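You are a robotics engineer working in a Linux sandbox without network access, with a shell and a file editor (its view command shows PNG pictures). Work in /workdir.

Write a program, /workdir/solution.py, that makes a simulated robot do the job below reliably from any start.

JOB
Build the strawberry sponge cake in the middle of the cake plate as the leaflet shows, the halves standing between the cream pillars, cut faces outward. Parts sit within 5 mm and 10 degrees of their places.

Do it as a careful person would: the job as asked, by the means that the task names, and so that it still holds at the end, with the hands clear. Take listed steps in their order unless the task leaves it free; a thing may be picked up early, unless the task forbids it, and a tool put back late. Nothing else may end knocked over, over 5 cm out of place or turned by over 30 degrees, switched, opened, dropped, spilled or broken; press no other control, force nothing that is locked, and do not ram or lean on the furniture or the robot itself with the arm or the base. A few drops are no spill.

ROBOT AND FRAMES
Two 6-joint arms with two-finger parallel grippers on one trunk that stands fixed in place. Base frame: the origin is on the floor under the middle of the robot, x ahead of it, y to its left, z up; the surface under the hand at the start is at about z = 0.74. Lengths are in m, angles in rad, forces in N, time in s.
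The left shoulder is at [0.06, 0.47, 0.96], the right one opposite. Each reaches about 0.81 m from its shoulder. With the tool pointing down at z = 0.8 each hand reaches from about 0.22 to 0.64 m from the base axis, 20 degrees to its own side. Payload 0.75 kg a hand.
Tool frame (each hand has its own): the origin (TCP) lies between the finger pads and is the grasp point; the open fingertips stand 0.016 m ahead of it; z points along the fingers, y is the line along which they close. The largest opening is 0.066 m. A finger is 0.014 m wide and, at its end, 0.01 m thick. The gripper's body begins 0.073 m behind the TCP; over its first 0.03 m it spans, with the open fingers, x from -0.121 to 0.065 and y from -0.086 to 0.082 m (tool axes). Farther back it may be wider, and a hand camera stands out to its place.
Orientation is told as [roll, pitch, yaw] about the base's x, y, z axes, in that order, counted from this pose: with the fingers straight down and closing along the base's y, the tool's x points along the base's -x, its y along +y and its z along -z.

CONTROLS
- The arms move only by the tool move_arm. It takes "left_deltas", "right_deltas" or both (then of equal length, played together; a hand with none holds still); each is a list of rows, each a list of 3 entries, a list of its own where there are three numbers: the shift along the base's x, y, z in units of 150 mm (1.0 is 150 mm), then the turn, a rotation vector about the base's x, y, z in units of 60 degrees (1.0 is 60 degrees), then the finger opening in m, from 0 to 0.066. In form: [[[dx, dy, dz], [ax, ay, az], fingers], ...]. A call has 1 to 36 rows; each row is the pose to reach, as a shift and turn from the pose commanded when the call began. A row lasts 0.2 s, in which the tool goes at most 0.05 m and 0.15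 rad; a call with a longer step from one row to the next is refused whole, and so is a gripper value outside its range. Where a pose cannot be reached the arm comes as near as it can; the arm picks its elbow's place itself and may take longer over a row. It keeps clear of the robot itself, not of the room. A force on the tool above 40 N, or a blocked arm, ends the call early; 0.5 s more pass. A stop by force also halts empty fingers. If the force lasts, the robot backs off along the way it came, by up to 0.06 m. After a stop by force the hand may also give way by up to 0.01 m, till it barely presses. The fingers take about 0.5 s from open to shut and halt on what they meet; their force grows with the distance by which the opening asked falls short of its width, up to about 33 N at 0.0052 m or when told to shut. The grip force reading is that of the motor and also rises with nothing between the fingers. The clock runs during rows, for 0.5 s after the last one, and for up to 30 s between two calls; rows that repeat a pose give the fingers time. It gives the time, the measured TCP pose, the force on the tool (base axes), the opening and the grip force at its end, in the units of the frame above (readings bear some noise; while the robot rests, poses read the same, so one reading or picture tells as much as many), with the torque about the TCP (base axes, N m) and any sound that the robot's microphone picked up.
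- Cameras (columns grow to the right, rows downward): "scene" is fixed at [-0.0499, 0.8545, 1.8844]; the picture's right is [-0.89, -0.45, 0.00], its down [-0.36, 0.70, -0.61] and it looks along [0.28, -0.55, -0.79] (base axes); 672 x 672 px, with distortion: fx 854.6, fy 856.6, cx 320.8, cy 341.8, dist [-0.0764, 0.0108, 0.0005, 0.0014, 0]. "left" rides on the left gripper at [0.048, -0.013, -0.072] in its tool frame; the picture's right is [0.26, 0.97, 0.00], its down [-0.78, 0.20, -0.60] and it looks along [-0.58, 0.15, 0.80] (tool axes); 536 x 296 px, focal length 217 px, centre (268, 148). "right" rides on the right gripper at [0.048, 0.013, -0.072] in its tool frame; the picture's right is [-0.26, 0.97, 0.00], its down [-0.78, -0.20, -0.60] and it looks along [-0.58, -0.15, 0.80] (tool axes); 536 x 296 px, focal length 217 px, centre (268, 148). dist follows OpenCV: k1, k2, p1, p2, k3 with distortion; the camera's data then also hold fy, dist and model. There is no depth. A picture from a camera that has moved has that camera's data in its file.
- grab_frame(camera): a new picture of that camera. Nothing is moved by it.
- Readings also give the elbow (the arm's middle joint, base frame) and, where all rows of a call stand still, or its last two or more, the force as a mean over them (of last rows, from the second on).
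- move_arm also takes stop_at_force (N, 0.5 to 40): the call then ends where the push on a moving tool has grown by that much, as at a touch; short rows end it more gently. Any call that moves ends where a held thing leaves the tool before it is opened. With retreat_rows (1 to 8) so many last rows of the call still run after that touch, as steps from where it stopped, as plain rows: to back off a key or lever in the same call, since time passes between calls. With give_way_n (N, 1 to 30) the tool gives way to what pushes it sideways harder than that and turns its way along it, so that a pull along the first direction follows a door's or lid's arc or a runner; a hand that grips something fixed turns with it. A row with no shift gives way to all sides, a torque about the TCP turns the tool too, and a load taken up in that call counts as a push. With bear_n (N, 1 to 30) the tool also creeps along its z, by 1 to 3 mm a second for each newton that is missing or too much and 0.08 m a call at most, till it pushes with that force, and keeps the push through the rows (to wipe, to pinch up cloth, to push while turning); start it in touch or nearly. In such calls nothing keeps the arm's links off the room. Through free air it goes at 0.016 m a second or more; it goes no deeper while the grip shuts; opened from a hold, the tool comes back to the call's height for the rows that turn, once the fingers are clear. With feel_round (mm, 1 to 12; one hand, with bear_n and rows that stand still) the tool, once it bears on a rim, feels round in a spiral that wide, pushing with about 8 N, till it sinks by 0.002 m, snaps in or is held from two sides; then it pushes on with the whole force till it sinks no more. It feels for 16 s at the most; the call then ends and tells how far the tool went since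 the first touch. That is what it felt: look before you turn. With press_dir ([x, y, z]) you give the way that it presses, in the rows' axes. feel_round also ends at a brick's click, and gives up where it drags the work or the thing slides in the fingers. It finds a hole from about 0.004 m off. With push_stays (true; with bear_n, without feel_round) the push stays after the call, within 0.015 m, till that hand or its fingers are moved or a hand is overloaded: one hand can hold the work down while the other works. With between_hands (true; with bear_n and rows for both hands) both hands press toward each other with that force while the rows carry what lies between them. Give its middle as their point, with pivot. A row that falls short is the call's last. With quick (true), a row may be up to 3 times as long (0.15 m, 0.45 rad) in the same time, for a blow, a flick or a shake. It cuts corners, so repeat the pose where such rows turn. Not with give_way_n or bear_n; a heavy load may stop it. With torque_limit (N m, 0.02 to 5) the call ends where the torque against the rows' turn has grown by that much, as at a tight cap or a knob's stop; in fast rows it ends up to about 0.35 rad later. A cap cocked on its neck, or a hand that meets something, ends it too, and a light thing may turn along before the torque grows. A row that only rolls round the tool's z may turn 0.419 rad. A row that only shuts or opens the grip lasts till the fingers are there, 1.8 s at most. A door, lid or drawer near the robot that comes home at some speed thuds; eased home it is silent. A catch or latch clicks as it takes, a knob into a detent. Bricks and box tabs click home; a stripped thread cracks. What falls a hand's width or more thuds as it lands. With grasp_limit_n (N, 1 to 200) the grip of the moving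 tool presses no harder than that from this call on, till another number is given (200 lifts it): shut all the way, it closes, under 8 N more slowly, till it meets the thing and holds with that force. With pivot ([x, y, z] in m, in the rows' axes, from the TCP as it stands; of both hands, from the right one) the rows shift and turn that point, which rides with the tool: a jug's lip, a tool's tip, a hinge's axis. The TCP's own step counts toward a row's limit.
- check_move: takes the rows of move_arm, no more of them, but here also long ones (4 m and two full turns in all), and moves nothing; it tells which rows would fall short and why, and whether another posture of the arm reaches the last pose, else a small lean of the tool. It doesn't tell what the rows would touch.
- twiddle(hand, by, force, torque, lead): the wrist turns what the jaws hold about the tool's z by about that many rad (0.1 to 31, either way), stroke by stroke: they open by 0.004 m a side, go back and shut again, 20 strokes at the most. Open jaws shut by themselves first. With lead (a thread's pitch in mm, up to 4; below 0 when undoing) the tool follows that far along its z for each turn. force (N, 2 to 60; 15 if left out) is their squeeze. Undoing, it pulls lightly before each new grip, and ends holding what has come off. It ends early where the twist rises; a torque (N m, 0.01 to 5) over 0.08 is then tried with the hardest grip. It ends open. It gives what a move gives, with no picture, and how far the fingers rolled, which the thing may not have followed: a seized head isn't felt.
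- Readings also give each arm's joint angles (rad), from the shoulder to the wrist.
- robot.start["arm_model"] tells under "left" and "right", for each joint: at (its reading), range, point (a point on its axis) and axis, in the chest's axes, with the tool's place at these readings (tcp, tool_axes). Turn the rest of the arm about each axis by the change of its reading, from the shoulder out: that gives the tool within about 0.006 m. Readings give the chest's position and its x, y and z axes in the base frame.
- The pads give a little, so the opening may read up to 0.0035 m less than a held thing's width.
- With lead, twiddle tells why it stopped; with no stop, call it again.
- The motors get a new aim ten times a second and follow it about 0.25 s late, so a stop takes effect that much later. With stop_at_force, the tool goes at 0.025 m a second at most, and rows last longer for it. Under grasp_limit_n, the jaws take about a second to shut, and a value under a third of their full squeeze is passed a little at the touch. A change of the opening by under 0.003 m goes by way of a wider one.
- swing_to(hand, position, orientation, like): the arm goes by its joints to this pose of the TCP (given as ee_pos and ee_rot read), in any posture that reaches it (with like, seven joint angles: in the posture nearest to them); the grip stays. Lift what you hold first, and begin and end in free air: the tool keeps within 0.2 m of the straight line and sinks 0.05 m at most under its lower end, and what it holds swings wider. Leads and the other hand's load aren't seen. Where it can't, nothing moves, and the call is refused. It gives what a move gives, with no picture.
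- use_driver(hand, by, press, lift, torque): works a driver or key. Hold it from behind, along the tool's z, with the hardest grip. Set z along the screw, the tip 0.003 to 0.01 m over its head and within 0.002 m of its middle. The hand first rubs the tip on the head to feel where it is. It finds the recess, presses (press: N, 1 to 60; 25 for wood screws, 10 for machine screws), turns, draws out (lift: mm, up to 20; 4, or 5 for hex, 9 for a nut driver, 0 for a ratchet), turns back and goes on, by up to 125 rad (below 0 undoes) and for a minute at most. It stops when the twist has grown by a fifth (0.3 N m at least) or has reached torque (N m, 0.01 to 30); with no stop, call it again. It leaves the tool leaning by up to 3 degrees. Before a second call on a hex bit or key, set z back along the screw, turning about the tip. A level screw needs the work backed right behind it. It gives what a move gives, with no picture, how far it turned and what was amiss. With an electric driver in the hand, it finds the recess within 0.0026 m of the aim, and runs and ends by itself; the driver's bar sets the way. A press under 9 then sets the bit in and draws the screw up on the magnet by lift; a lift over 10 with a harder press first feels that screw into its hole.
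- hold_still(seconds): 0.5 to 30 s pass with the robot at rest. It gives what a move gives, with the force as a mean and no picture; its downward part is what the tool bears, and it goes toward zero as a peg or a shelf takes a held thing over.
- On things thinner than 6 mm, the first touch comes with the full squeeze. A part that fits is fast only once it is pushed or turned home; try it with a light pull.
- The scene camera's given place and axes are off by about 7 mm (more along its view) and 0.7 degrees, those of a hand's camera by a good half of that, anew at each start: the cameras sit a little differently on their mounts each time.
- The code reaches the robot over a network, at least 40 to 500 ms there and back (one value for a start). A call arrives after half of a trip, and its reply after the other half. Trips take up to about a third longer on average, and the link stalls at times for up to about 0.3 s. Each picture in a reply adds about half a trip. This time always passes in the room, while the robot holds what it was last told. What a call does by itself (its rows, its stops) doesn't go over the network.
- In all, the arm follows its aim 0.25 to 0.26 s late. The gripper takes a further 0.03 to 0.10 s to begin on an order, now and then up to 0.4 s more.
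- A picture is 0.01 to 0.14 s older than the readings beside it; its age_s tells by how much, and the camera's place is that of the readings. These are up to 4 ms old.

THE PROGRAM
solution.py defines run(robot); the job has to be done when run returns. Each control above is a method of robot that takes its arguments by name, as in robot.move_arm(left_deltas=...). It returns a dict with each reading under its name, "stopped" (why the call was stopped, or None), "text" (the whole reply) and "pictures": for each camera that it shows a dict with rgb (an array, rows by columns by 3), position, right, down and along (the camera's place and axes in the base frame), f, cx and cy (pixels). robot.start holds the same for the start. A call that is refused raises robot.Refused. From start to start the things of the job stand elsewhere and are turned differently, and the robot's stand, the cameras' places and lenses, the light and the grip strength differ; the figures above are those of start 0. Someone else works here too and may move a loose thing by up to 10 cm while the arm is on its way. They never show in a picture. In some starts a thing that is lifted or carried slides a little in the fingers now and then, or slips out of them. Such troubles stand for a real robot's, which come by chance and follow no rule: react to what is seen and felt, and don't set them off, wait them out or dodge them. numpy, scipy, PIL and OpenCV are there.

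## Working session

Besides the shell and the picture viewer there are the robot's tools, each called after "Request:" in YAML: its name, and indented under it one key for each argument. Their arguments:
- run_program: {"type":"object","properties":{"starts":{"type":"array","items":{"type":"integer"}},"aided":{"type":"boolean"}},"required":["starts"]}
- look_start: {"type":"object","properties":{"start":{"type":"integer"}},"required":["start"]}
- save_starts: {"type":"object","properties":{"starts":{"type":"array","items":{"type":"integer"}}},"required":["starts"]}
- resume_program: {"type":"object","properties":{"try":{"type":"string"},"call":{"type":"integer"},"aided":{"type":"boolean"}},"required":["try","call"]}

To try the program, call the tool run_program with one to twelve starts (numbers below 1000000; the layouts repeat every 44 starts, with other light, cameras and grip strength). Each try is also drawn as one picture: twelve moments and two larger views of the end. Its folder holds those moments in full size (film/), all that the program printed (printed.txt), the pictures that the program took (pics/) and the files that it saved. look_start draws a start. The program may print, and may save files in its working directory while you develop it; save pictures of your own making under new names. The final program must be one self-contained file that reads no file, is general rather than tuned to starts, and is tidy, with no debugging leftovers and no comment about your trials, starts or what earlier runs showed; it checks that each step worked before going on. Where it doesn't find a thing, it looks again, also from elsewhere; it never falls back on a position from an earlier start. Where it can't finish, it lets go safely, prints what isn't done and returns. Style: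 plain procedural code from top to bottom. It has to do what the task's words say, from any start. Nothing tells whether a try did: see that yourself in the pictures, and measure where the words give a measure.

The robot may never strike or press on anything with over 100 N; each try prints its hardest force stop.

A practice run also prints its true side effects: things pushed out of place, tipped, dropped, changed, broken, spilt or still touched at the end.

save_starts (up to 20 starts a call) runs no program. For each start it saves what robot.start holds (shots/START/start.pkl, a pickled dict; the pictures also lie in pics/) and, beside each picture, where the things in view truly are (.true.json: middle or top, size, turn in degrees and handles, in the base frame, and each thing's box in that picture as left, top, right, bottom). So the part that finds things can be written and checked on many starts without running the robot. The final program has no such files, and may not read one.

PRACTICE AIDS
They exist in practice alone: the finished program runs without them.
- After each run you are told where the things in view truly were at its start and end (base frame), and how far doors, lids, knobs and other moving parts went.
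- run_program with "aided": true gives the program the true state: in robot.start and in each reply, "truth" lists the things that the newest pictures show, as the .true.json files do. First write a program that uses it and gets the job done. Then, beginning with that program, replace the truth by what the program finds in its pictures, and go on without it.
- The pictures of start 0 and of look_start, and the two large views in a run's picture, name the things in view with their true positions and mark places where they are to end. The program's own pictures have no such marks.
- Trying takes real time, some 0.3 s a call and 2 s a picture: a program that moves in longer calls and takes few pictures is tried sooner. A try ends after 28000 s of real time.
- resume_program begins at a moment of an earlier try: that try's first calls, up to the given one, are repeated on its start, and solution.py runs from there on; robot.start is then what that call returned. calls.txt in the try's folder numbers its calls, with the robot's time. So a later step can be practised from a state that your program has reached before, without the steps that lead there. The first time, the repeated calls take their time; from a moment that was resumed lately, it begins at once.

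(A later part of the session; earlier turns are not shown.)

```bash
cd /workdir; cat src/60_plan* src/70_carry*
```

```text
# ---------------------------------------------------------------- planning

def tool_poses(kind, p, R):
    """The tool's pose for each pose of the part, each hold and each spin."""
    shape = KINDS[kind]
    spun = (R[:, None] @ turn(2, np.arange(shape.spins) * 2 * np.pi / shape.spins))[:, None]
    shift, axes = np.array([hold.p for hold in shape.holds]), np.array([hold.R for hold in shape.holds])
    return p[:, None, None] + (spun @ shift[:, None, :, None])[..., 0], spun @ axes[:, None]


def effort(hand, p, R):
    """How awkward these tool poses are; infinite where the arm cannot take them."""
    cost = np.full(p.shape[:-1], np.inf)
    good = (np.abs(R[..., 2, 1]) < 0.6) & (R[..., 2, 2] < -0.25) & (extension(hand, p, R) < REACH)
    good[good] = reachable(hand, p[good], R[good]) & reachable(hand, p[good] + HOVER * UP, R[good])
    p, R = p[good], R[good]
    _, _, _, roll, pitch, spin = inverse(hand, p, R).T
    tilt = np.arccos(-R[:, 2, 2].clip(-1, 1))
    cost[good] = (tilt ** 2 + 25 * np.maximum(0, tilt - 1.05) ** 2 + 10 * R[:, 2, 1] ** 2 + 0.04 * spin ** 2 + 0.1 * roll ** 2
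                  + 3 * np.maximum(0, 0.45 - pitch) + (np.maximum(0, extension(hand, p, R) - 0.56) / 0.03) ** 2)
    return cost


def tightness(room):
    """What it costs to grip with so little room round the hand."""
    return np.where(room > -0.007, 0.005 / np.clip(room, 0.001, 0.01) - 0.5 + 5000 * np.maximum(0, 0.001 - room), np.inf)


def pose_costs(hand, p, R, grip, obstacles):
    """The effort of gripping at these tool poses, with the room round the hand and earlier mishaps counted in."""
    cost = effort(hand, p, R)
    good = np.isfinite(cost)
    cost[good] += tightness(grip_room(hand, p[good], R[good], grip, obstacles))
    for spot, axes in world.blocked:
        cost += 8 * ((length(p - spot) < 0.02) & ((R * axes).sum((-1, -2)) > 2.8))
    return cost


def grip_costs(kind, p, R, without):
    """The cost of each hand, hold and spin for a part at one pose; a stem must also be brought over its hole."""
    shape = KINDS[kind]
    tool_p, tool_R = (poses[0] for poses in tool_poses(kind, p[None], R[None]))
    widths = np.array([hold.width for hold in shape.holds])
    costs = np.zeros((len(HANDS),) + tool_p.shape[:2])
    for hand, first in product(HANDS, np.unique(widths, return_index=True)[1]):
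        alike = widths == widths[first]
        costs[HANDS.index(hand), alike] = pose_costs(hand, tool_p[alike], tool_R[alike], shape.holds[first], posts(without))
    if shape.sunk and R[2, 2] > 0.98:
        costs = np.maximum(costs, [effort(hand, tool_p + shape.sunk * UP, tool_R) for hand in HANDS])
    if "sponge" in kind:
        own_p, own_R = (poses[0, :, 0] for poses in tool_poses(kind, UP[None], np.eye(3)[None]))
        all_but_hub = np.delete(posts_of(new_thing(kind, UP)), 1, 0)
        costs += tightness(grip_room("left", own_p, own_R, shape.holds[0], all_but_hub))[:, None]
    return costs + np.array([hold.cost for hold in shape.holds])[:, None]


def free_spots(thing):
    """Points on the table and the trays with room for a small part, the roomiest first, and the tops of bare pedestals."""
    sides = sorted(tray.p[1] for tray in world.trays)
    low = np.array([world.front + 0.02, sides[0] - TRAY_HALF[1], 0])
    high = np.array([world.back - 0.015, sides[1] + TRAY_HALF[1], 0])
    grid = ground_grid((low + high) / 2, (high - low)[:2] / 2, 0.01).reshape(-1, 3)
    room = np.minimum(grid - low, high - grid)[:, :2].min(-1)
    grid[:, 2] = floor_under(grid)
    for tray in world.trays:
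        room = np.minimum(room, np.abs(over_rim(tray, grid)) + 0.005)
    for x, y, radius, _ in posts(thing):
        room = np.minimum(room, length(grid[:, :2] - (x, y)) - radius)
    room -= length(hull(thing.kind) - middle(thing.kind)).max() + 0.003
    spots = []
    while room.max() > 0:
        spots.append(grid[room.argmax()])
        room[length(grid - spots[-1]) < 0.045] = 0
    for pedestal in known("pedestal") if not KINDS[thing.kind].sunk else ():
        bare = all(length((sponge.p - pedestal.p)[:2]) > 0.09 for sponge in sponges())
        if bare and vacant(pedestal.p + 0.045 * UP, thing.kind):
            spots.append(np.r_[pedestal.p[:2], PEDESTAL])
    return np.reshape(spots, (-1, 3))


def resting_places(thing):
    """Poses in which a small part can be put down for a new grip; from a slight lean it drops on to its foot."""
    kind, spots, tilts = thing.kind, free_spots(thing), [np.eye(3)]
    if KINDS[kind].sunk:
        tilts = turn(1, KINDS[kind].lies)
    elif toppled(thing):
        tilts = [turn(1, -0.19 * np.sign(thing.R[2, 0])), thing.R]
    yaws = np.arange(1 if kind == "berry" and len(tilts) == 1 else 12) * np.pi / 6
    R = np.vstack([turn(2, yaws) @ tilt for tilt in tilts])
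    feet = -R @ middle(kind) - (R[:, 2] @ (hull(kind) - middle(kind)).T).min(-1)[:, None] * UP
    return (spots[:, None] + feet).reshape(-1, 3), np.tile(R, (len(spots), 1, 1))


def near_places(goal):
    """Places beside a sponge's own where it stands firm, so that one hand can pass it to the other."""
    shifts = np.vstack([reach * outward(np.arange(12) * np.pi / 6) for reach in (0.012, 0.022)])
    return goal.p + shifts, np.tile(goal.R, (len(shifts), 1, 1))


def cost_to_go(spots, goal):
    """What is left to pay from each resting place, and with the part in hand by each hold."""
    in_hand = goal
    for _ in range(3):
        resting = (spots + in_hand).min(1) + HOP_COST
        in_hand = np.minimum(goal, (spots + resting[:, None]).min(0, initial=np.inf))
    return resting, in_hand


def dithering(thing):
    """What it costs each hand to take over a part that has been looked at again and again."""
    return np.array([[2 * max(0, thing.looks - 2) ** 2 * (thing.seen_by not in (hand, None))] for hand in HANDS])


def plan(things, goals):
    """The next hop toward filling the goals: the part, the hand, the hold, and where it is put down."""
    kind = things[0].kind
    sources = np.array([(grip_costs(kind, thing.p, thing.R, thing).min(-1) + dithering(thing)).ravel() for thing in things])
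    ends = [grip_costs(kind, goal.p, goal.R, min(things, key=lambda t: length(t.p - goal.p))).min(-1).ravel() for goal in goals]
    ends = np.where(np.less(ends, 5 * HOP_COST), ends, np.inf)
    p, R = resting_places(things[0]) if kind in SMALL else near_places(goals[0])
    tool_p, tool_R = tool_poses(kind, p, R)
    spots = np.hstack([effort(hand, tool_p, tool_R).min(-1) + [hold.cost for hold in KINDS[kind].holds] for hand in HANDS])
    checked = set()
    while True:
        ways = [cost_to_go(spots, end) for end in ends]
        totals = np.array([(sources + in_hand).min(1) for _, in_hand in ways])
        pairs = zip(*linear_sum_assignment(np.minimum(totals, 100)))
        g, t = min(pairs, key=lambda pair: totals[pair])
        if np.isinf(totals[g, t]):
            return Record(thing=things[t], cost=np.inf)
        resting, in_hand = ways[g]
        option = (sources[t] + in_hand).argmin()
        hand, hold = divmod(option, len(KINDS[kind].holds))
        hop = Record(thing=things[t], hand=HANDS[hand], hold=hold, goal=goals[g], cost=totals[g, t], turns=None, grip=None)
        if ends[g][option] <= in_hand[option]:
            hop.end = goals[g]
            return hop
        spot = (spots[:, option] + resting).argmin()
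        if spot in checked:
            hop.end = new_thing(kind, p[spot], R[spot])
            return hop
        checked.add(spot)
        spots[spot] = grip_costs(kind, p[spot], R[spot], things[t]).min(-1).ravel()


def fetch(thing):
    """A hop that brings a small part nearer, held anyhow, for when no proper hold gets at it."""
    headings, tilts = np.radians(np.meshgrid(np.arange(0, 360, 10), STEEP[STEEP >= 0]))
    R, here = attitude(headings, tilts), centre(thing)
    width = 2 * length((KINDS[thing.kind].bodies[0][1] - middle(thing.kind))[:, :2]).max() - 0.008
    grip, spots, options = Record(width=width, opening=min(WIDEST, width + 0.016), play=0.8 * width), free_spots(thing), []
    remote = 20 * np.maximum(0, from_shoulder(spots) - 0.55)
    for hand, pinch in product(HANDS, PINCH + width * np.array([0, 0.2])):
        taking = (pose_costs(hand, here - pinch * R[..., 2], R, grip, posts(thing))
                  + 3 * (R[..., 1] @ thing.R[:, 2]) ** 2 + 3 * (pinch > PINCH))
        for k in np.argsort(remote + 9 * (length((spots - SHOULDER[hand])[:, :2]) > 0.66), kind="stable")[:6]:
            there = spots[k] + (here[2] - floor_under(here)) * UP
            leaving = pose_costs(hand, there - pinch * R[..., 2], R, grip, posts(thing)) + remote[k]
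            swing = wrap(headings[:, None] - headings[..., None])
            costs = taking[..., None] + leaving[:, None] + 0.3 * np.abs(swing)
            best = np.unravel_index(costs.argmin(), costs.shape)
            options.append((costs[best], hand, pinch, R[best[:2]], there, turn(2, swing[best])))
    if not options:
        return Record(thing=thing, cost=np.inf)
    cost, hand, pinch, R, there, swing = min(options, key=lambda option: option[0])
    grip.p, grip.R = middle(thing.kind) - pinch * thing.R.T @ R[:, 2], thing.R.T @ R
    end = new_thing(thing.kind, there + swing @ (thing.p - here), swing @ thing.R)
    return Record(thing=thing, hand=hand, grip=grip, end=end, goal=None, turns=None,
                  cost=cost + (2 + 2 * thing.fetches) * HOP_COST)


def eased(hop, loose, goals):
    """A costly hop, or a fetch in its stead if that makes the rest easier; with no way at all, any part may be fetched."""
    thing, rough = hop.thing, fetch(hop.thing)
    if np.isfinite(rough.cost):
        here, (thing.p, thing.R) = (thing.p, thing.R), (rough.end.p, rough.end.R)
        rest = plan([thing], goals).cost
        thing.p, thing.R = here
        if rough.cost + rest < hop.cost:
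            return rough
    if np.isfinite(hop.cost):
        return hop
    others = [fetch(other) for other in loose if other.fetches < 3 and (toppled(other) or not on_cake(other))]
    return min([hop] + others, key=lambda option: option.cost)


# ---------------------------------------------------------------- carrying

def choose_spins(hop):
    """Fixes the tool's pose in the part's frame, and the very pose in which the part is put down."""
    thing, end, shape = hop.thing, hop.end, KINDS[hop.thing.kind]
    hand, hold = HANDS.index(hop.hand), shape.holds[hop.hold]
    here, there = (grip_costs(thing.kind, pose.p, pose.R, thing)[hand, hop.hold] for pose in (thing, end))
    spins = turn(2, np.arange(shape.spins) * 2 * np.pi / shape.spins)
    swing = np.arccos(np.clip((np.einsum("aij,bij->ab", thing.R @ spins, end.R @ spins) - 1) / 2, -1, 1))
    costs = here[:, None] + there + 0.3 * swing
    first, last = np.unravel_index(costs.argmin(), costs.shape)
    if hop.turns is not None:
        first, last = hop.turns
    hop.grip = Record(p=spins[first] @ hold.p, R=spins[first] @ hold.R, width=hold.width, opening=hold.opening, play=0.005)
    hop.end = new_thing(thing.kind, end.p, end.R @ spins[last] @ spins[first].T)


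def gripped(pose, grip):
    """The tool's pose when it holds a part at this pose."""
    return pose.p + pose.R @ grip.p, pose.R @ grip.R


def lower(hand, p, R, heights, drift=0.0):
    """Comes down to a pose in stages, correcting the aim on the way, till something is in the way; returns the miss."""
    for height in heights[:-1]:
        miss = glide(hand, p + height * UP, R, gain=0.7)
        DEV.stages.append(miss * 1e3)
        if miss[2] < -0.014:
            return miss - height * UP
    return glide(hand, p + heights[-1] * UP + drift, R, step=0.006)


def confirm_part(view, thing):
    """Tells from a close picture whether a small part has stayed, and refines its place."""
    kind, views, stuck = thing.kind, thing.views + [view], KINDS[thing.kind].sunk and upright(thing)
    spread = np.array([0.001, 0.001, 0, 0, 0, 0.05 * (kind == "half")])
    p, R, _ = search(lambda p, R, _: match(kind, views, p, R, 0, stuck), centre(thing)[None], thing.R[None], spread, 5)
    log("confirm %.2f" % match(kind, [view], p[None], R[None], 0, stuck)[0], (p - centre(thing)) * 1e3, "%.1f" % np.degrees(length(turn_between(thing.R, R))))
    thing.p, thing.R = p - R @ middle(kind), R
    return match(kind, [view], p[None], R[None], 0, stuck)[0] > 0.4 * KINDS[kind].sure


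def confirm_sponge(view, sponge):
    """Tells from a close picture whether a sponge has stayed, going by the dark hole in its hub."""
    feet = sponge.p + ground_grid(np.zeros(3), 0.003, 0.0015).reshape(-1, 3)
    top = KINDS[sponge.kind].posts[1, 2]
    hole, hub = (colour_at(view, "dark", place(feet, sponge.R, lathe([(radius, top)]))) for radius in (0.0045, 0.011))
    log("confirm %.3f" % np.clip(np.nan_to_num(hole - hub), -0.2, 0.2).mean(-1).max())
    return np.clip(np.nan_to_num(hole - hub), -0.2, 0.2).mean(-1).max() > 0.12


def check_stem(hop):
    """Measures with both cameras how a part with a stem sits in the fingers; tells whether it can be stuck in so."""
    hand, grip, kind = hop.hand, hop.grip, hop.thing.kind
    views, (tool_p, tool_R) = [snap(hand)], tool(hand)
    R0 = tool_R @ grip.R.T
    p0, spread = tool_p + R0 @ (middle(kind) - grip.p), np.array([0.0015] * 3 + [0.08] * 3)
    views += look_across(views[0], p0 - 0.5 * R0 @ middle(kind))

    def score(p, R, coarseness):
        unlikely = (length(p - p0) / 0.003) ** 2 + (length(turn_between(R0, R)) / 0.15) ** 2
        return match(kind, views, p, R, coarseness) - 0.015 * np.log1p(unlikely)

    moves = dice.normal(size=(600, 6)) * spread * dice.uniform(0, 3, (600, 1))
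    p, R, best = search(score, p0 + moves[:, :3], rotation(moves[:, 3:]) @ R0, spread, 12)
    log("stem %.2f" % best, "was %.2f" % match(kind, views, p0[None], R0[None])[0], len(views), "head", (p - p0) * 1e3 @ tool_R, "turn", np.degrees(turn_between(R0, R)) @ tool_R, "tip", (p - p0 - (R - R0) @ middle(kind)) * 1e3)
    DEV.held(p0, R0, p, R)
    if best > 0.5 * KINDS[kind].sure:
        grip.p, grip.R = middle(kind) + R.T @ (tool_p - p), R.T @ tool_R
        world.arm[hand].load = (hull(kind) - grip.p) @ grip.R
    p, R = gripped(hop.end, grip)
    within_reach = reachable(hand, p, R) and extension(hand, p + KINDS[kind].sunk * UP, R) < REACH + 0.007
    return within_reach and grip_room(hand, p[None], R[None], grip, posts())[0] > -0.008


def let_go(hop, rise):
    arm = world.arm[hop.hand]
    arm.hop, arm.load = None, np.zeros((0, 3))
    fingers(hop.hand, hop.grip.opening)
    p, R = tool(hop.hand)
    glide(hop.hand, p + rise * UP, R)


def leave(thing, p, R, fallen=False):
    """Notes where a part has been left, with whatever it bears."""
    borne = riders(thing)
    take_along(borne, thing, new_thing(thing.kind, p, R))
    for rider in borne:
        rider.seen_by = None
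    thing.p, thing.R, thing.seen_by, thing.looks, thing.fallen = p, R, None, 0, fallen
    world.things.append(thing)


def lay_aside(hop):
    """Lowers a part that cannot go to its place: a small one on to a free spot, a sponge on to what is under it."""
    hand, (p, R) = hop.hand, tool(hop.hand)
    points = np.vstack([world.arm[hand].load, finger(gap(hand), 1), finger(gap(hand), -1)])
    if hop.thing.kind in SMALL:
        attitudes = np.vstack([turn(2, np.arange(12) * np.pi / 6) @ axes for axes in (R, FINGERS_DOWN)])
        spots = free_spots(hop.thing)[:, None] + (HOVER - (attitudes[:, 2] @ points.T).min(-1))[:, None] * UP
        attitudes = np.broadcast_to(attitudes, spots.shape + (3,))
        costs = pose_costs(hand, spots - (HOVER - 0.002) * UP, attitudes, hop.grip, posts())
        costs += 2 * length(spots - p) + 3 * (np.arange(24) >= 12)
        if np.isfinite(costs).any():
            with suppress(Lost):
                travel(hand, best_of(spots, -costs)[0], best_of(attitudes, -costs)[0])
    p, R = tool(hand)
    glide(hand, np.r_[p[:2], floor_under(p, hop.thing.kind not in SMALL) - (points @ R[2]).min()], R)


def empty_hands():
    """Ends a carry that has gone wrong, with the part put down and the hand clear of it."""
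    for hand, arm in world.arm.items():
        hop, arm.hop = arm.hop, None
        if hop:
            if len(arm.load) and gap(hand) > 0.003:
                lay_aside(hop)
            p, R = tool(hand)
            R = R @ hop.grip.R.T
            p = p - R @ hop.grip.p
            let_go(hop, 2 * HOVER)
            if hop.thing.kind not in SMALL:
                leave(hop.thing, np.r_[p[:2], floor_under(p, for_sponge=True)], turn(2, bearing(R[:, 0])), True)


def pick_up(hop, rise):
    """Checks from just above that the part is still there, grips it and lifts it."""
    hand, thing, grip, arm = hop.hand, hop.thing, hop.grip, world.arm[hop.hand]
    use(hand)
    fingers(hand, grip.opening)
    p, R = gripped(thing, grip)
    travel(hand, p + HOVER * UP, R)
    thing.seen_by = None
    if not (confirm_part if thing.kind in SMALL else confirm_sponge)(snap(hand), thing):
        raise Lost("the %s has moved" % thing.kind)
    p, R = gripped(thing, grip)
    miss = lower(hand, p, R, (0.028, 0.012, 0.0))
    log("grasp", hand, thing.kind, "miss", miss * 1e3, "tilt %.0f" % np.degrees(np.arccos(min(1, -R[2, 2]))), "h %.0f" % (grip.p[2] * 1e3), *DEV.stages[-2:])
    if length(miss) > 0.008:
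        world.blocked.append((p, R))
        glide(hand, p + 2 * HOVER * UP, R)
        raise Lost("the fingers cannot get round the " + thing.kind)
    forget(thing)
    arm.hop = hop
    fingers(hand, 0.0, grasp_limit_n=12 if thing.kind in SMALL else 200)
    grip.p = grip.p - thing.R.T @ (miss - R[:, 1] * (miss @ R[:, 1]))
    arm.load = (hull(thing.kind) - grip.p) @ grip.R
    DEV.gap = gap(hand)
    glide(hand, p + rise * UP, R, gain=0.7)


def put_down(hop, heights):
    """Lowers the part and lets it go, unless something stops it short; tells whether it is down.

    A sponge that lands askew is set down over again. The pick can drag the sponges, so it leans toward the plate's middle.
    """
    hand, kind, (p, R) = hop.hand, hop.thing.kind, gripped(hop.end, hop.grip)
    into_cake = kind == "pick" and on_cake(hop.end)
    miss = lower(hand, p, R, heights, np.clip(the("plate").p - hop.end.p, -0.003, 0.003) * (1, 1, 0) * into_cake)
    for _ in range(3 * (kind not in SMALL)):
        if length(miss[:2]) > 0.0013 and miss[2] > -0.012:
            log("again", miss * 1e3)
            p = p - min(0, miss[2] + 0.002) * UP
            miss = lower(hand, p, R, SETTING_DOWN)
    log("put", "miss", miss * 1e3, "gap %.1f %.1f" % (DEV.gap * 1e3, gap(hand) * 1e3), "tilt %.0f" % np.degrees(np.arccos(min(1, -R[2, 2]))), *DEV.stages[-3:])
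    if miss[2] < (-0.011 if kind in SMALL else -0.02):
        glide(hand, p + (heights[0] + 0.012) * UP, R)
        return False
    let_go(hop, HOVER)
    leave(hop.thing, hop.end.p, hop.end.R)
    return True


def carry(hop):
    """Takes a part from where it is to the end of the hop."""
    if hop.grip is None:
        choose_spins(hop)
    thing, hand, sunk = hop.thing, hop.hand, KINDS[hop.thing.kind].sunk
    if thing.kind not in SMALL and not thing.fallen and length(hop.end.p - thing.p) < 0.07:
        pick_up(hop, 0.016)
        if put_down(hop, SETTING_DOWN):
            return
    else:
        pick_up(hop, HOVER + sunk * upright(thing))
        sunk *= upright(hop.end)
        DEV.tag += " held"
        for _ in range(3 if sunk else 1):
            p, R = gripped(hop.end, hop.grip)
            travel(hand, p + (sunk + HOVER) * UP, R)
            if sunk and not check_stem(hop):
                break
            if put_down(hop, (sunk + 0.028, sunk + 0.012, sunk + 0.005, 0.001 if sunk else -0.0015)):
                return
    layers()[-1].seen_by = None
    raise Lost("the %s does not go into its place" % thing.kind)
```

```bash
cd /workdir; cat src/80_job* src/90_run*; cat dev/mk.sh dev/lg.sh dev/ed.py; ls dev; cat dev/off.py dev/shots.py
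```

```text
# ---------------------------------------------------------------- the steps of the leaflet

def axis_of(layer):
    """The foot of the cake's axis in a sponge: halfway between its own middle and the plate's, if these nearly agree."""
    shift = (the("plate").p - layer.p) * (1, 1, 0)
    return layer.p + shift / 2 * (length(shift) < 0.006)


def places(kind):
    """Where the parts of a kind belong, going by the layer under them; the nested sponge waits till the halves are checked."""
    angles = np.arange(6) * SIXTH
    if kind == "pillared sponge":
        return [new_thing(kind, the("plate").p + 0.01 * UP)]
    lower_layer = the("pillared sponge")
    if kind == "half":
        foot = axis_of(lower_layer) if all(on_cake(half) for half in known("half")) else lower_layer.p
        return [new_thing(kind, foot + R @ (0.07, 0, 0.03), R) for R in lower_layer.R @ turn(2, angles + SIXTH / 2)]
    if kind == "nested sponge" and not all(half.seen_by for half in known("half")):
        right_pedestal = min(known("pedestal"), key=lambda pedestal: pedestal.p[1])
        return [new_thing(kind, np.r_[right_pedestal.p[:2], PEDESTAL], lower_layer.R)]
    if kind == "nested sponge":
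        return [new_thing(kind, np.r_[axis_of(lower_layer)[:2], PLATE_TOP + 0.064], lower_layer.R)]
    upper_layer = the("nested sponge")
    if kind == "berry":
        return [new_thing(kind, axis_of(upper_layer) + R @ (0.056, 0, 0.03)) for R in upper_layer.R @ turn(2, angles)]
    return [new_thing(kind, upper_layer.p + {"pick": -0.023, "rose": 0.0295}[kind] * UP)]


def offset(thing, goal):
    """How far a part is from a place, as a share of the 5 mm and 10 degrees allowed; a hole centres a stem by itself."""
    shift = centre(thing) - centre(goal)
    tilt = np.arccos(min(1, thing.R[2, 2]))
    spins = KINDS[thing.kind].spins
    yaw = abs(wrap(bearing(thing.R[:, 0]) - bearing(goal.R[:, 0]), 2 * np.pi / spins)) * (spins <= 6)
    sideways = 0.015 if KINDS[thing.kind].sunk else 0.005
    return max(length(shift[:2]) / sideways, abs(shift[2]) / 0.008, max(tilt, yaw) / np.radians(10))


def sort_out(kind):
    """The parts of a kind that are not yet in place, and the places that are still open."""
    loose, goals = [], places(kind)
    for thing in known(kind):
        goal = min(goals, key=lambda goal: offset(thing, goal))
        if offset(thing, goal) < thing.slack:
            goals = [other for other in goals if other is not goal]
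        else:
            loose.append(thing)
    return loose, goals


def apart(p, things):
    return min(length(p - thing.p) for thing in things)


def work_site():
    """Where on the plate the pillared sponge stands while it gets its halves: nearer a shoulder if the plate is far off."""
    site = places("pillared sponge")[0]
    ways = [(SHOULDER[hand] - site.p) * (1, 1, 0) for hand in HANDS]
    way = ways[int(length(ways[0]) > max(0.7, length(ways[1]) + 0.05))]
    if length(way) > 0.645:
        site.p = site.p + unit(way) * min(0.05, length(way) - 0.625)
    return site


def turning_hop(goals, handy):
    """A hop that turns the pillared sponge on the spot, to bring open places to where they are handy."""
    sponge, end = the("pillared sponge"), work_site()
    end.R = turn(2, SIXTH * np.round(bearing(sponge.R[:, 0]) / SIXTH))
    costs = grip_costs(sponge.kind, sponge.p, sponge.R, sponge)
    tool_p, tool_R = tool_poses(sponge.kind, sponge.p[None], sponge.R[None])
    rolls = np.array([inverse(hand, tool_p[0], tool_R[0])[..., 5] for hand in HANDS])
    options = []
    for sixths in (-2, -1, 1, 2):
        turned = [sponge.p + turn(2, sixths * SIXTH) @ (goal.p - sponge.p) for goal in goals]
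        gaps = np.array([apart(p, handy) for p in turned])
        both = costs + np.roll(grip_costs(sponge.kind, end.p, end.R, sponge), -sixths, 2)
        both[np.abs(rolls - np.roll(rolls, -sixths, 2)) > 2.8] = np.inf
        both[[HANDS.index(hand) for hand in HANDS if world.arm[hand].parked]] += 1
        gain = 3 * (gaps < 0.02).sum() - 40 * gaps.min()
        options.append((both.min() - gain, sixths, np.unravel_index(both.argmin(), both.shape)))
    cost, sixths, (hand, hold, spin) = min(options)
    return Record(thing=sponge, hand=HANDS[hand], hold=hold, end=end, goal=end, cost=cost, turns=(spin, (spin + sixths) % 6),
                  grip=None)


def handy_places():
    """The places between the pillars that a hand gets at with ease."""
    everywhere, others = places("half"), world.things
    world.things = [thing for thing in others if thing.kind != "half"]
    costs = [(grip_costs("half", spot.p, spot.R, None).min((1, 2)) + (0, 1.5)).min() for spot in everywhere]
    world.things = others
    return [spot for spot, cost in zip(everywhere, costs) if cost <= max(1.7, min(costs) + 0.8)]


def next_hop(loose, goals):
    """What to carry next for these parts to fill these places; a part that has toppled on the cake comes first."""
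    for thing in loose:
        if on_cake(thing) and toppled(thing):
            hop = eased(plan([thing], goals), [thing], goals)
            if np.isfinite(hop.cost):
                return hop
    if loose[0].kind == "half":
        if length(the("pillared sponge").p - work_site().p) > 0.012:
            return plan(known("pillared sponge"), [work_site()])
        handy = handy_places()
        if all(apart(goal.p, handy) > 0.02 for goal in goals):
            return turning_hop(goals, handy)
        goals = [goal for goal in goals if apart(goal.p, handy) < 0.02]
    astray = [thing for thing in loose if on_cake(thing) and apart(thing.p, goals) < 0.04]
    if loose[0].kind == "berry" and not astray:
        goals = [max(goals, key=lambda goal: from_shoulder(goal.p))]
    pool = astray or [thing for thing in loose if not on_cake(thing)] or loose
    hop = plan([thing for thing in pool if not toppled(thing)] or pool[:1], goals)
    return eased(hop, loose, goals) if hop.cost > 4 * HOP_COST and hop.thing.kind in SMALL else hop


def nearer_hand(thing):
    return min(HANDS, key=lambda hand: length(thing.p - SHOULDER[hand]) + 0.12 * world.arm[hand].parked)


def work(hop, candidates):
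    """Does the next thing that the hop needs: a look at the cake, a look at the part, or the hop itself.

    A part that misses its place may have nudged the cake, so both are then measured anew.
    """
    if np.isinf(hop.cost):
        unseen = [thing for thing in candidates if thing.seen_by is None]
        if not unseen:
            raise Unfinished("the %s cannot be gripped and brought to its place" % candidates[0].kind)
        return measure(min(HANDS, key=lambda hand: length(unseen[0].p - SHOULDER[hand])), unseen[0])
    log("plan", hop.thing.kind, hop.hand, "%.1f" % hop.cost, hop.thing.p * 1e3, hop.end.p * 1e3, hop.turns)
    DEV.tag = hop.thing.kind
    if length((hop.end.p - the("plate").p)[:2]) < 0.125 and layers()[-1].seen_by != hop.hand:
        sight(hop.hand, layers())
    elif hop.thing.seen_by != hop.hand:
        measure(hop.hand, hop.thing)
    else:
        final = hop.end is hop.goal and not hop.turns
        hop.thing.slack = min(0.9, hop.thing.slack + 0.08 * final)
        hop.thing.fetches += hop.goal is None
        carry(hop)
        DEV.tag = "after " + hop.thing.kind
        measure(hop.hand, hop.thing)
        log("OFFSET %.2f" % min(offset(hop.thing, goal) for goal in places(hop.thing.kind)))
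        if final and hop.thing.kind in SMALL and offset(hop.thing, hop.goal) > hop.thing.slack:
            layers()[-1].seen_by = hop.thing.seen_by = None


def recover(setback):
    """Frees the hands after a setback, so that the step can begin anew."""
    log("LOST", setback)
    world.setbacks += 1
    if world.setbacks > 25:
        raise Unfinished(setback)
    empty_hands()


def build(kind):
    """Brings all parts of a kind to their places, measuring each before and after it is carried."""
    DEV.mark(kind)
    world.step = kind
    for _ in range(30 + 25 * KINDS[kind].count):
        try:
            for sponge in sponges():
                if sponge.fallen and not sponge.seen_by:
                    sight(nearer_hand(sponge), [sponge])
            search_table(kind)
            loose, goals = sort_out(kind)
            if not goals:
                return
            work(next_hop(loose, goals), loose)
        except Lost as setback:
            recover(setback)
    raise Unfinished("the %s does not stay in place" % kind)


def fetch_rose():
    """Brings the rose nearer if it lies far off, where the cake would come to hide it."""
    for _ in range(8):
        try:
            search_table("rose")
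            rose = the("rose")
            if from_shoulder(centre(rose)) < 0.63:
                return
            hop = fetch(rose)
            if rose.seen_by and (np.isinf(hop.cost) or from_shoulder(centre(hop.end)) > from_shoulder(centre(rose)) - 0.02):
                return
            work(hop, [rose])
        except Lost as setback:
            recover(setback)


def review(kinds, leeway):
    """Looks at the cake afresh, and closely at each part that may have moved since; tells whether all are in place."""
    hand, parts = nearer_hand(layers()[-1]), [thing for thing in world.things if thing.kind in kinds]
    try:
        views = sight(hand, layers())
        for thing in sorted(parts, key=lambda thing: bearing(thing.p - the("plate").p)):
            thing.slack = max(thing.slack, leeway if thing.kind in SMALL else leeway - 0.2)
            shifted = thing.kind in ("half", "berry") and length(thing.p - thing.seen_at) > 0.002
            log("review", thing.kind, thing.seen_by, shifted, thing.kind == "berry" and not shows(views, thing))
            if thing.seen_by is None or shifted or thing.kind == "berry" and not shows(views, thing):
                measure(hand, thing)
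    except Lost as setback:
        recover(setback)
        return False
    log("in place", [(kind, ["%.2f" % min(offset(thing, goal) for goal in places(kind)) for thing in known(kind)]) for kind in set(kinds)])
    return not any(sort_out(kind)[1] for kind in kinds)


def complete(kinds):
    """Builds a stage of the cake, over again if one of its steps has upset another."""
    for leeway in (0.7, 0.8, 0.85, 0.9, 0.95, 1.0):
        for kind in kinds:
            build(kind)
        if review(kinds, leeway):
            return
    raise Unfinished("the %s does not stay in place" % " or ".join(sorted(set(kinds))))


def wake(robot):
    """Sets up what is known before the first look."""
    world.robot, world.reply, world.arm, world.setbacks, world.step = robot, robot.start, {}, 0, STEPS[0]
    world.things, world.trays, world.blocked, world.back, world.front = [], [], [], 0.56, 0.0
    for hand in HANDS:
        (p, R), picture = read_pose(hand), robot.start["pictures"][hand]
        world.arm[hand] = Record(errors=NO_ERRORS, mount=(R.T @ (picture["position"] - p), R.T @ picture_axes(picture)),
                                 opening=WIDEST, hop=None, load=np.zeros((0, 3)), moving=np.zeros(6), parked=False)
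        renew_command(hand)


def first_look():
    """Surveys the work place, from other angles if something is not found."""
    for attempt in range(4):
        with suppress(Lost):
            take_stock(survey(0.25 * attempt * (-1) ** attempt))
            log("stock", [missing(k) for k in SMALL], world.front, world.back, [(t.kind[:3], (t.p * 1e3).round()) for t in world.things[:3] + known("rose")])
            return
    raise Unfinished("the plate and the sponges cannot be found")


def clear_hands():
    """Puts down whatever is held and parks both arms."""
    with suppress(Lost, world.robot.Refused):
        empty_hands()
        use(None)


def doubt_all():
    """Forgets where the loose parts are, so that they are looked for anew."""
    clear_hands()
    world.setbacks, world.blocked = 0, []
    for kind in SMALL:
        for thing in sort_out(kind)[0]:
            forget(thing)
    for thing in known("plate") + sponges():
        thing.seen_by = None


def build_cake():
    """Goes through the steps of the leaflet; after a dead end it looks at everything afresh and goes on."""
    for tries_left in (2, 1, 0):
        try:
            while len(layers()) < 3:
                complete(["pillared sponge", "half", "pillared sponge"])
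                complete(["nested sponge"])
            complete(["berry"])
            return complete(["pick", "rose", "berry"])
        except (Unfinished, world.robot.Refused) as reason:
            log("DEAD END", reason)
            if not tries_left:
                raise
            doubt_all()


def run(robot):
    wake(robot)
    try:
        first_look()
        fetch_rose()
        build_cake()
    except (Unfinished, robot.Refused) as reason:
        print("Not done: %s. Reason: %s." % (", ".join(STEPS[STEPS.index(world.step):]), reason))
    finally:
        clear_hands()
# usage: mk.sh [test file that replaces run]
cd /workdir; cat src/*.py $1 dev/hook.py dev/wrap.py > solution.py; python3 -m pyflakes solution.py 2>/dev/null | grep -v redefinition; python3 -c "compile(open('solution.py').read(),'s','exec')"
# usage: lg.sh RUN from to [exclude-regex]
sed 's/array//g; s/np.float64//g; s/np.int64//g; s/  */ /g; s/\[ /[/g; s/ \]/]/g' /workdir/runs/$1/log.txt | awk -v a=$2 -v b=$3 '($1+0>=a && $1+0<=b){$2="";$3="";print}' | grep -Ev "${4:-xxxx}" | cut -c1-${5:-170}
def sub(path, old, new, count=1):
    path=path if path.startswith('/') else '/workdir/src/'+path.replace('.py','')+'.py'
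    s=open(path).read(); assert old in s,(path,old); open(path,'w').write(s.replace(old,new,count))
def between(path, a, b, new):
    path=path if path.startswith('/') else '/workdir/src/'+path.replace('.py','')+'.py'
    s=open(path).read(); i=s.index(a); j=s.index(b,i+1) if b else len(s); open(path,'w').write(s[:i]+new+s[j:])
an.sh
arm0.py
base0.py
bundle.py
c1.py
c2.py
c3.py
cal0.pkl
cal1.pkl
cal12.pkl
cal_006_start49.pkl
cal_006_start5.pkl
cal_006_start93.pkl
collect.py
drop.py
e1.py
e2.py
e3.py
e4.py
e5.py
ed.py
ev.py
ev2.py
f1.py
final.py
final_solution.py
geo.py
hook.py
i1.py
i10.py
i11.py
i2.py
i3.py
i4.py
i5.py
i6.py
i7.py
i8.py
i9.py
j1.py
j10.py
j11.py
j12.py
j13.py
j14.py
j15.py
j2.py
j3.py
j4.py
j5.py
j6.py
j7.py
j8.py
j9.py
k1.py
k10.py
k2.py
k3.py
k4.py
k5.py
k6.py
k7.py
k8.py
k9.py
kin.py
l1.py
l2.py
l3.py
lay.py
lg.sh
m1.py
mk.sh
mkd.sh
mkt.sh
mock.py
mont.py
n1.py
n10.py
n2.py
n3.py
n4.py
n5.py
n6.py
n7.py
n8.py
n9.py
off.py
old
overview.py
p1.py
p2.py
p3.py
p4.py
p5.py
plot.py
rect.py
shots.py
sight12.pkl
simjob.py
simplan.py
simrose.py
story.py
t_leaf.py
t_rose.py
tip.py
unused.py
wrap.py
"""Offline harness: loads the source parts and replays logged pictures."""
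import glob,pickle,sys,time,os
for f in sorted(glob.glob('/workdir/src/*.py')): exec(compile(open(f).read(),f,'exec'))
np.set_printoptions(precision=2,suppress=True,linewidth=170)
def log(*a): print(*a)
DEV=Record(tag="",stages=[],fits=[],mark=lambda k:None,held=lambda *a:None)
def boot(start):
    world.reply=start; world.things=[]; world.trays=[]; world.blocked=[]; world.back=0.56; world.front=0.0; world.arm={}
    for h in HANDS:
        p,R=read_pose(h); pic=start['pictures'][h]
        world.setbacks=0; world.arm[h]=Record(hop=None,errors=NO_ERRORS,mount=(R.T@(pic['position']-p),R.T@picture_axes(pic)),opening=WIDEST,load=np.zeros((0,3)),parked=False,moving=np.zeros(6))
def replay(h,r,state):
    world.robot=Record(grab_frame=lambda camera:r); world.reply=state
    v=snap(h); v.rgb=r['pictures'][h]['rgb']; v.truth=r.get('truth'); return v
def sheet(ims,cols,path='/workdir/view/a.png'):
    H=max(i.shape[0] for i in ims);W=max(i.shape[1] for i in ims)
    ims=[cv2.copyMakeBorder(i,0,H-i.shape[0]+2,0,W-i.shape[1]+2,0) for i in ims]
    while len(ims)%cols: ims.append(np.zeros_like(ims[0]))
    cv2.imwrite(path,np.vstack([np.hstack(ims[k:k+cols]) for k in range(0,len(ims),cols)]))
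NAMES={'cake plate':'plate','pillared sponge':'pillared sponge','nested sponge':'nested sponge','strawberry half':'half','hulled strawberry':'berry','flower pick':'pick','sugar rose':'rose'}
def load(run):
    D=pickle.load(open(f'/workdir/runs/{run}/log.pkl','rb')); boot(D['start'])
    for f in sorted(glob.glob(f'/workdir/runs/{run}/shots_*.pkl')): D['shots']+=pickle.load(open(f,'rb'))
    return D
def shot(s):
    pic=dict(s['pic']); pic['rgb']=cv2.imdecode(pic['rgb'],1)
    v=replay(s['hand'],dict(pictures={s['hand']:pic},truth=s['truth']),s['state']); v.tag=s['tag']; v.call=s['call']; return v
def truth(D):
    T={}
    for t in (D['start'].get('truth') or [])+[t for s in D['shots'] for t in s['truth'] or []]: T[t['name'],tuple(np.round(t['centre'],2))]=t
    return list(T.values())
def bgr(v): return np.ascontiguousarray(v.rgb[:,:,::-1])
def top(v,x0=.15,x1=.85,y0=-.7,y1=.7,z=.74,res=.003):
    X=np.stack(np.broadcast_arrays(np.arange(x1,x0,-res)[:,None],np.arange(y1,y0,-res),z),-1); u=project(v,X).astype(np.float32)
    im=cv2.remap(bgr(v),u[...,0],u[...,1],cv2.INTER_LINEAR); im[~np.isfinite(sample(v,'red',u))]=0; return im
def setup(s,run='012',cal='dev/cal12.pkl'):
    C=pickle.load(open('/workdir/'+cal,'rb')); D=load(f'{run}_start{s}')
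    for h in HANDS: world.arm[h].errors=C[s][0][h]
    world.things=[new_thing(*t) for t in C[s][1]]; T=truth(D)
    a=np.array([[x for x in T if NAMES.get(x['name'])==t.kind][0]['centre'][:2] for t in world.things]); b=np.array([t.p[:2] for t in world.things])
    za,zb=a@[1,1j],b@[1,1j]; r=((zb-zb.mean())*np.conj(za-za.mean())).sum(); r/=abs(r)
    for t in T:
        z=(complex(*t['centre'][:2])-za.mean())*r+zb.mean(); t['c']=np.array([z.real,z.imag,t['centre'][2]]); t['a']=np.radians(t['yaw'])+np.angle(r); t['kind']=NAMES.get(t['name'],t['name'])
    return D,T,[shot(x) for x in D['shots']]
def crop(v,t,size=0.03,out=200,bodies=True,text=''):
    c=t.p+t.R@(middle(t.kind) if t.kind not in('rose','pick') else np.array([0,0,.035 if t.kind=='rose' else .05])); u=project(v,c); w=size*v.f/((c-v.p)@v.R[:,2]); k=out/2/w
    im=cv2.warpAffine(bgr(v),np.array([[k,0,out/2-k*u[0]],[0,k,out/2-k*u[1]]]),(out,out),flags=cv2.INTER_CUBIC); im=(255*(im/255.)**0.75).astype(np.uint8)
    for col,hull in KINDS[t.kind].bodies if bodies else []:
        for x in outline(v,place(t.p,t.R,hull)[None])[0][0]: cv2.circle(im,tuple(np.round((x-u)*k+out/2).astype(int)),1,(255,255,0),-1)
    return cv2.putText(im,text,(2,12),0,0.4,(0,255,255))
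def trays(V):
    world.trays=[find_tray([v for v in V if length(v.p-sp.p)<0.5],sp.p-(0.075,0,0),0.03) for sp in world.things[1:3]]; world.back=world.things[1].p[0]+0.115; world.front=world.back-0.395
def restore(run,mark=None):
    """World state from the last mark of a run, or from the last shot."""
    D=load(run); fs=sorted(glob.glob(f'/workdir/runs/{run}/mark_*.pkl'),key=lambda f:int(f.split('_')[-1][:-4]))
    if fs:
        vars(world).update(pickle.load(open(fs[-1 if mark is None else mark],'rb')))
        for t in world.things: t.fallen=getattr(t,'fallen',False); t.looks=getattr(t,'looks',0); t.fetches=getattr(t,'fetches',0)
    else:
        for h in HANDS: world.arm[h].errors=D['errors'][h]
        world.things=[new_thing(*t) for t in D['shots'][-1]['things']]
    return D
def state(run,call):
    boot(pickle.load(open('/workdir/shots/0/start.pkl','rb'))); vars(world).update(pickle.load(open(f'/workdir/runs/{run}/mark_{call}.pkl','rb')))
"""usage: shots.py RUN idx... : shows logged pictures with the believed things drawn in"""
exec(open('/workdir/dev/off.py').read())
restore_mark=restore
def restore(D,s):
    for h in HANDS: world.arm[h].errors=s['errors'][h]
    world.things=[new_thing(*t) for t in s['things']]; return shot(s)
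def draw(v):
    im=bgr(v)
    for t in world.things:
        K=KINDS[t.kind]
        pts=[project(v,place(t.p,t.R,lathe([(c[3],c[2])],np.arange(0,6.28,0.15))+(c[0],c[1],0))) for c in getattr(K,'circles',[])]
        if t.kind in SMALL: pts+=[outline(v,place(t.p,t.R,b)[None],14)[0][0] for _,b in K.bodies]
        for x in np.vstack(pts+[np.zeros((0,2))]):
            if np.abs(x).max()<1e4: cv2.circle(im,tuple(np.round(x).astype(int)),0,(255,255,0),-1)
    return im
if __name__=='__main__':
    D=load(sys.argv[1]); S=D['shots']
    if len(sys.argv)==2: print(' '.join('%d:%s@%.0f'%(i,s['tag'].replace(' ','_')[:9],s['state']['clock']) for i,s in enumerate(S)))
    else: sheet([cv2.putText(draw(restore(D,S[int(i)])),'%s %s %.0fs'%(i,S[int(i)]['tag'],S[int(i)]['state']['clock']),(3,290),0,0.5,(0,255,255)) for i in sys.argv[2:]],3 if len(sys.argv)>6 else 2)
```

```bash
cd /workdir; head -30 runs/025_start208/log.txt | cut -c1-260; python3 dev/shots.py 025_start208 | cut -c1-1500; cat dev/hook.py dev/wrap.py
```

```text
 115.8   126    4 calibrate [0.5 0.  0.8] [6, 5]
 115.8   139   10 survey [[  0   0  30  28  14   0   0  94   0   0  24  19   0   0   0  19  26  56  33  37  44   0   3  94 100  75  68 102  33  23]
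 [  0   0   0   6   0   0   0   0   1  27  15   0  18  18  35   0   0   0   0   3  21  13  14  11   0   0   0  36   0   0]
 [  0  30  34   0  41  44  30   0   0   0   0   0   0   0   0   0   0   0   0   0   0   0   0  16  30  14   0  14  19  27]] [array([-1.2,  0.1, -0.1,  3.3,  0.1, -2. ]), array([ 0.5,  0.2, -0.1,  1.6, -3.2, -0.4])]
 115.8   160   18 stock [0, 1, 0, 0] 0.30139447920571405 0.6893944792057141 [('pla', array([533.,  40., 740.])), ('nes', array([ 577., -266.,  774.])), ('pil', array([584., 315., 774.])), ('ros', array([ 330., -419.,  747.]))]
 115.8   160   18 MARK pillared sponge call 67
 115.8   161   18 plan pillared sponge left 0.7 [584.3 315.3 774. ] [533.4  39.7 750. ] None
 137.7   175   19 counts [87 86]
 137.7   175   19 band 0.000
 137.7   175   19 sight left [('pla', array([0. , 0.2]), np.float64(-0.0))]
 137.7   176   19 plan pillared sponge left 0.7 [584.3 315.3 774. ] [533.4  39.9 750. ] None
 145.0   185   19 counts [30 31]
 145.0   185   19 band 0.107
 145.0   185   19 sight left [('pil', array([ 0.2, -0.3]), np.float64(0.0))]
 145.0   186   19 plan pillared sponge left 0.7 [584.5 315.  774. ] [533.4  39.9 750. ] None
 148.9   191   20 confirm 0.200
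 153.8   194   20 grasp left pillared sponge miss [ 0.2  1.  -0.5] tilt 23 h 57 [0.9 1.5 0.5] [-0.5  1.1 -0.4]
 167.0   209   20 put miss [ 0.5 -0.1 -0.7] gap 51.7 51.7 tilt 23 [-0.1 -3.7  3.1] [-0.9  1.5 -2.4] [ 0.5  0.  -0.1]
 176.3   220   20 counts [66 67 30 31]
 176.3   220   20 band 0.107
 176.3   220   20 sight left [('pla', array([ 0.2, -0.1]), np.float64(-0.0)), ('pil', array([0.4, 0.6]), np.float64(-0.5))]
 176.3   220   20 OFFSET 0.14
 176.3   220   20 MARK half call 97
 176.3   221   21 plan half left 0.9 [444.2 497.  740. ] [473.5  76.  780. ] None
 184.3   230   22 examine left half 0.57 [-0.1  0.4  0. ] tilt 0
 184.3   231   23 plan half left 0.9 [444.1 497.4 740. ] [473.5  76.  780. ] None
 190.2   236   23 confirm 0.57 [0. 0. 0.] 0.0
 195.2   241   23 grasp left half miss [ 1.1 -0.9 -0.3] tilt 0 h 21 [-1.2  0.2 -1.3] [ 0.5 -1.   0.7]
 211.6   264   23 put miss [-1.2  1.5 -1.4] gap 14.4 14.3 tilt 0 [-1.6 -0.3 -1.2] [-0.5 -0.7 -0. ] [0.4 0.2 0.5]
 219.5   275   24 unturned 0.38 0.38
0:@8 1:@10 2:@14 3:@17 4:@20 5:@23 6:@26 7:@29 8:@37 9:@40 10:@43 11:@46 12:@49 13:@52 14:@55 15:@58 16:@63 17:@66 18:@71 19:@75 20:@78 21:@82 22:@85 23:@93 24:@97 25:@101 26:@105 27:@108 28:@113 29:@116 30:pillared_@134 31:pillared_@138 32:pillared_@142 33:pillared_@145 34:pillared_@149 35:after_pil@173 36:after_pil@176 37:half@182 38:half@184 39:half@190 40:after_hal@217 41:after_hal@220 42:half@226 43:half@229 44:half@232 45:half@235 46:half@242 47:after_hal@263 48:after_hal@266 49:half@273 50:half@275 51:half@280 52:after_hal@303 53:after_hal@306 54:half@312 55:half@315 56:half@322 57:after_hal@348 58:after_hal@350 59:pillared_@355 60:after_pil@376 61:after_pil@378 62:half@385 63:half@387 64:half@392 65:after_hal@418 66:after_hal@420 67:pillared_@426 68:after_pil@459 69:after_pil@462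 70:half@467 71:half@469 72:half@475 73:after_hal@501 74:after_hal@504 75:pillared_@510 76:after_pil@530 77:after_pil@534 78:half@542 79:half@544 80:half@549 81:half@552 82:half@555 83:half@564 84:half@567 85:half@569 86:half@578 87:half@581 88:half@584 89:half@592 90:half@595 91:half@597 92:half@631 93:after_hal@657 94:after_hal@660 95:half@675 96:half@677 97:half@722 98:half@726 99:half@735 100:half@749 101:half@751 102:half@794 103:half@797 104:half@807 105:half@812 106:half@814 107:half@853 108:after_hal@878 109:after_hal@881 110:half@892 111:half@895 112:half@902 113:half@921 114:half@923 115:half@927 116:half@930 117:half@932 118:half@936 119:half@938 120:half@942 121:half@950 122:half@9


# ================= dev hooks
import pickle, time, traceback
np.set_printoptions(precision=1, suppress=True, linewidth=200)
DEV = Record(file=None, shots=[], t0=time.time(), tag='', stages=[], moves=[], fits=[], limit=3200)
def log(*a):
    if DEV.file is None: DEV.file = open('log.txt', 'w')
    print('%6.1f %5.0f %4.0f' % (world.reply['clock'], time.time() - DEV.t0, time.process_time()), *a, file=DEV.file, flush=True)
class Spy:
    def __init__(self, robot): self.r, self.start, self.Refused, self.n = robot, robot.start, robot.Refused, 0
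    def move_arm(self, **k):
        self.n += 1
        if world.reply['clock'] > DEV.limit: raise RuntimeError('dev time limit')
        r = self.r.move_arm(**k)
        if r['stopped'] or not r['text'].startswith('clock'): log('STOPPED', r['stopped'], r['text'].split('clock')[0][:300].replace('\n', ' '))
        for key in r:
            if 'sound' in key and r[key]: log('SOUND', r[key])
        return r
    def grab_frame(self, camera):
        self.n += 1
        r = self.r.grab_frame(camera=camera)
        if camera != 'scene':
            pic = dict(r['pictures'][camera]); pic['rgb'] = cv2.imencode('.png', pic['rgb'])[1]
            DEV.shots.append(dict(hand=camera, pic=pic, truth=r.get('truth'), tag=DEV.tag, call=self.n, state={k: v for k, v in world.reply.items() if k not in ('text', 'pictures', 'truth')},
                                  errors={h: world.arm[h].errors.copy() for h in HANDS}, things=[(t.kind, t.p.copy(), t.R.copy()) for t in world.things]))
        return r
_send = send
def send(hand, poses, **k):
    arm = world.arm[hand]; moving = arm.moving.copy(); r = _send(hand, poses, **k)
    DEV.moves.append(dict(hand=hand, poses=poses, read=read_pose(hand), moving=moving, load=len(arm.load), clock=world.reply['clock'], force=world.reply[hand + '_contact_force'], ran=r, opening=arm.opening, gap=gap(hand), who=traceback.extract_stack()[-3].name + '<' + traceback.extract_stack()[-4].name))
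    return r
def dump():
    start = {k: v for k, v in world.robot.start.items()}
    for k in range(0, len(DEV.shots), 80): pickle.dump(DEV.shots[k:k + 80], open('shots_%02d.pkl' % (k // 80), 'wb'))
    pickle.dump(dict(start=start, shots=[], fits=DEV.fits, moves=DEV.moves, errors={h: world.arm[h].errors for h in HANDS}), open('log.pkl', 'wb'))
def _held(*a): DEV.shots[-1]['held'] = a
def _mark(kind):
    log('MARK', kind, 'call', world.robot.n)
    state = {k: v for k, v in vars(world).items() if k not in ('robot', 'reply')}
    keep = [(t, t.__dict__.pop('views', None)) for t in world.things]
    pickle.dump(state, open('mark_%d.pkl' % world.robot.n, 'wb'))
    for t, v in keep:
        if v is not None: t.views = v
DEV.held, DEV.mark = _held, _mark
_run = run
def run(robot):
    try: _run(Spy(robot))
    except RuntimeError as e: log('TIME LIMIT'); print(e)
    except Exception: log(traceback.format_exc()); print(traceback.format_exc())
    finally:
        log('END', [(t.kind, (t.p * 1e3).round(1), round(np.degrees(bearing(t.R[:, 0])))) for t in world.things if t.kind not in ('pedestal', 'holder')]); dump()
```

```bash
cd /workdir; python3 dev/shots.py 025_start208 0 1 2 3 4 5 6 7 8; cp view/a.png view/b.png; python3 dev/shots.py 025_start208 23 24 25 26 27 28 29 14 15
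```

```text
(no output)
```

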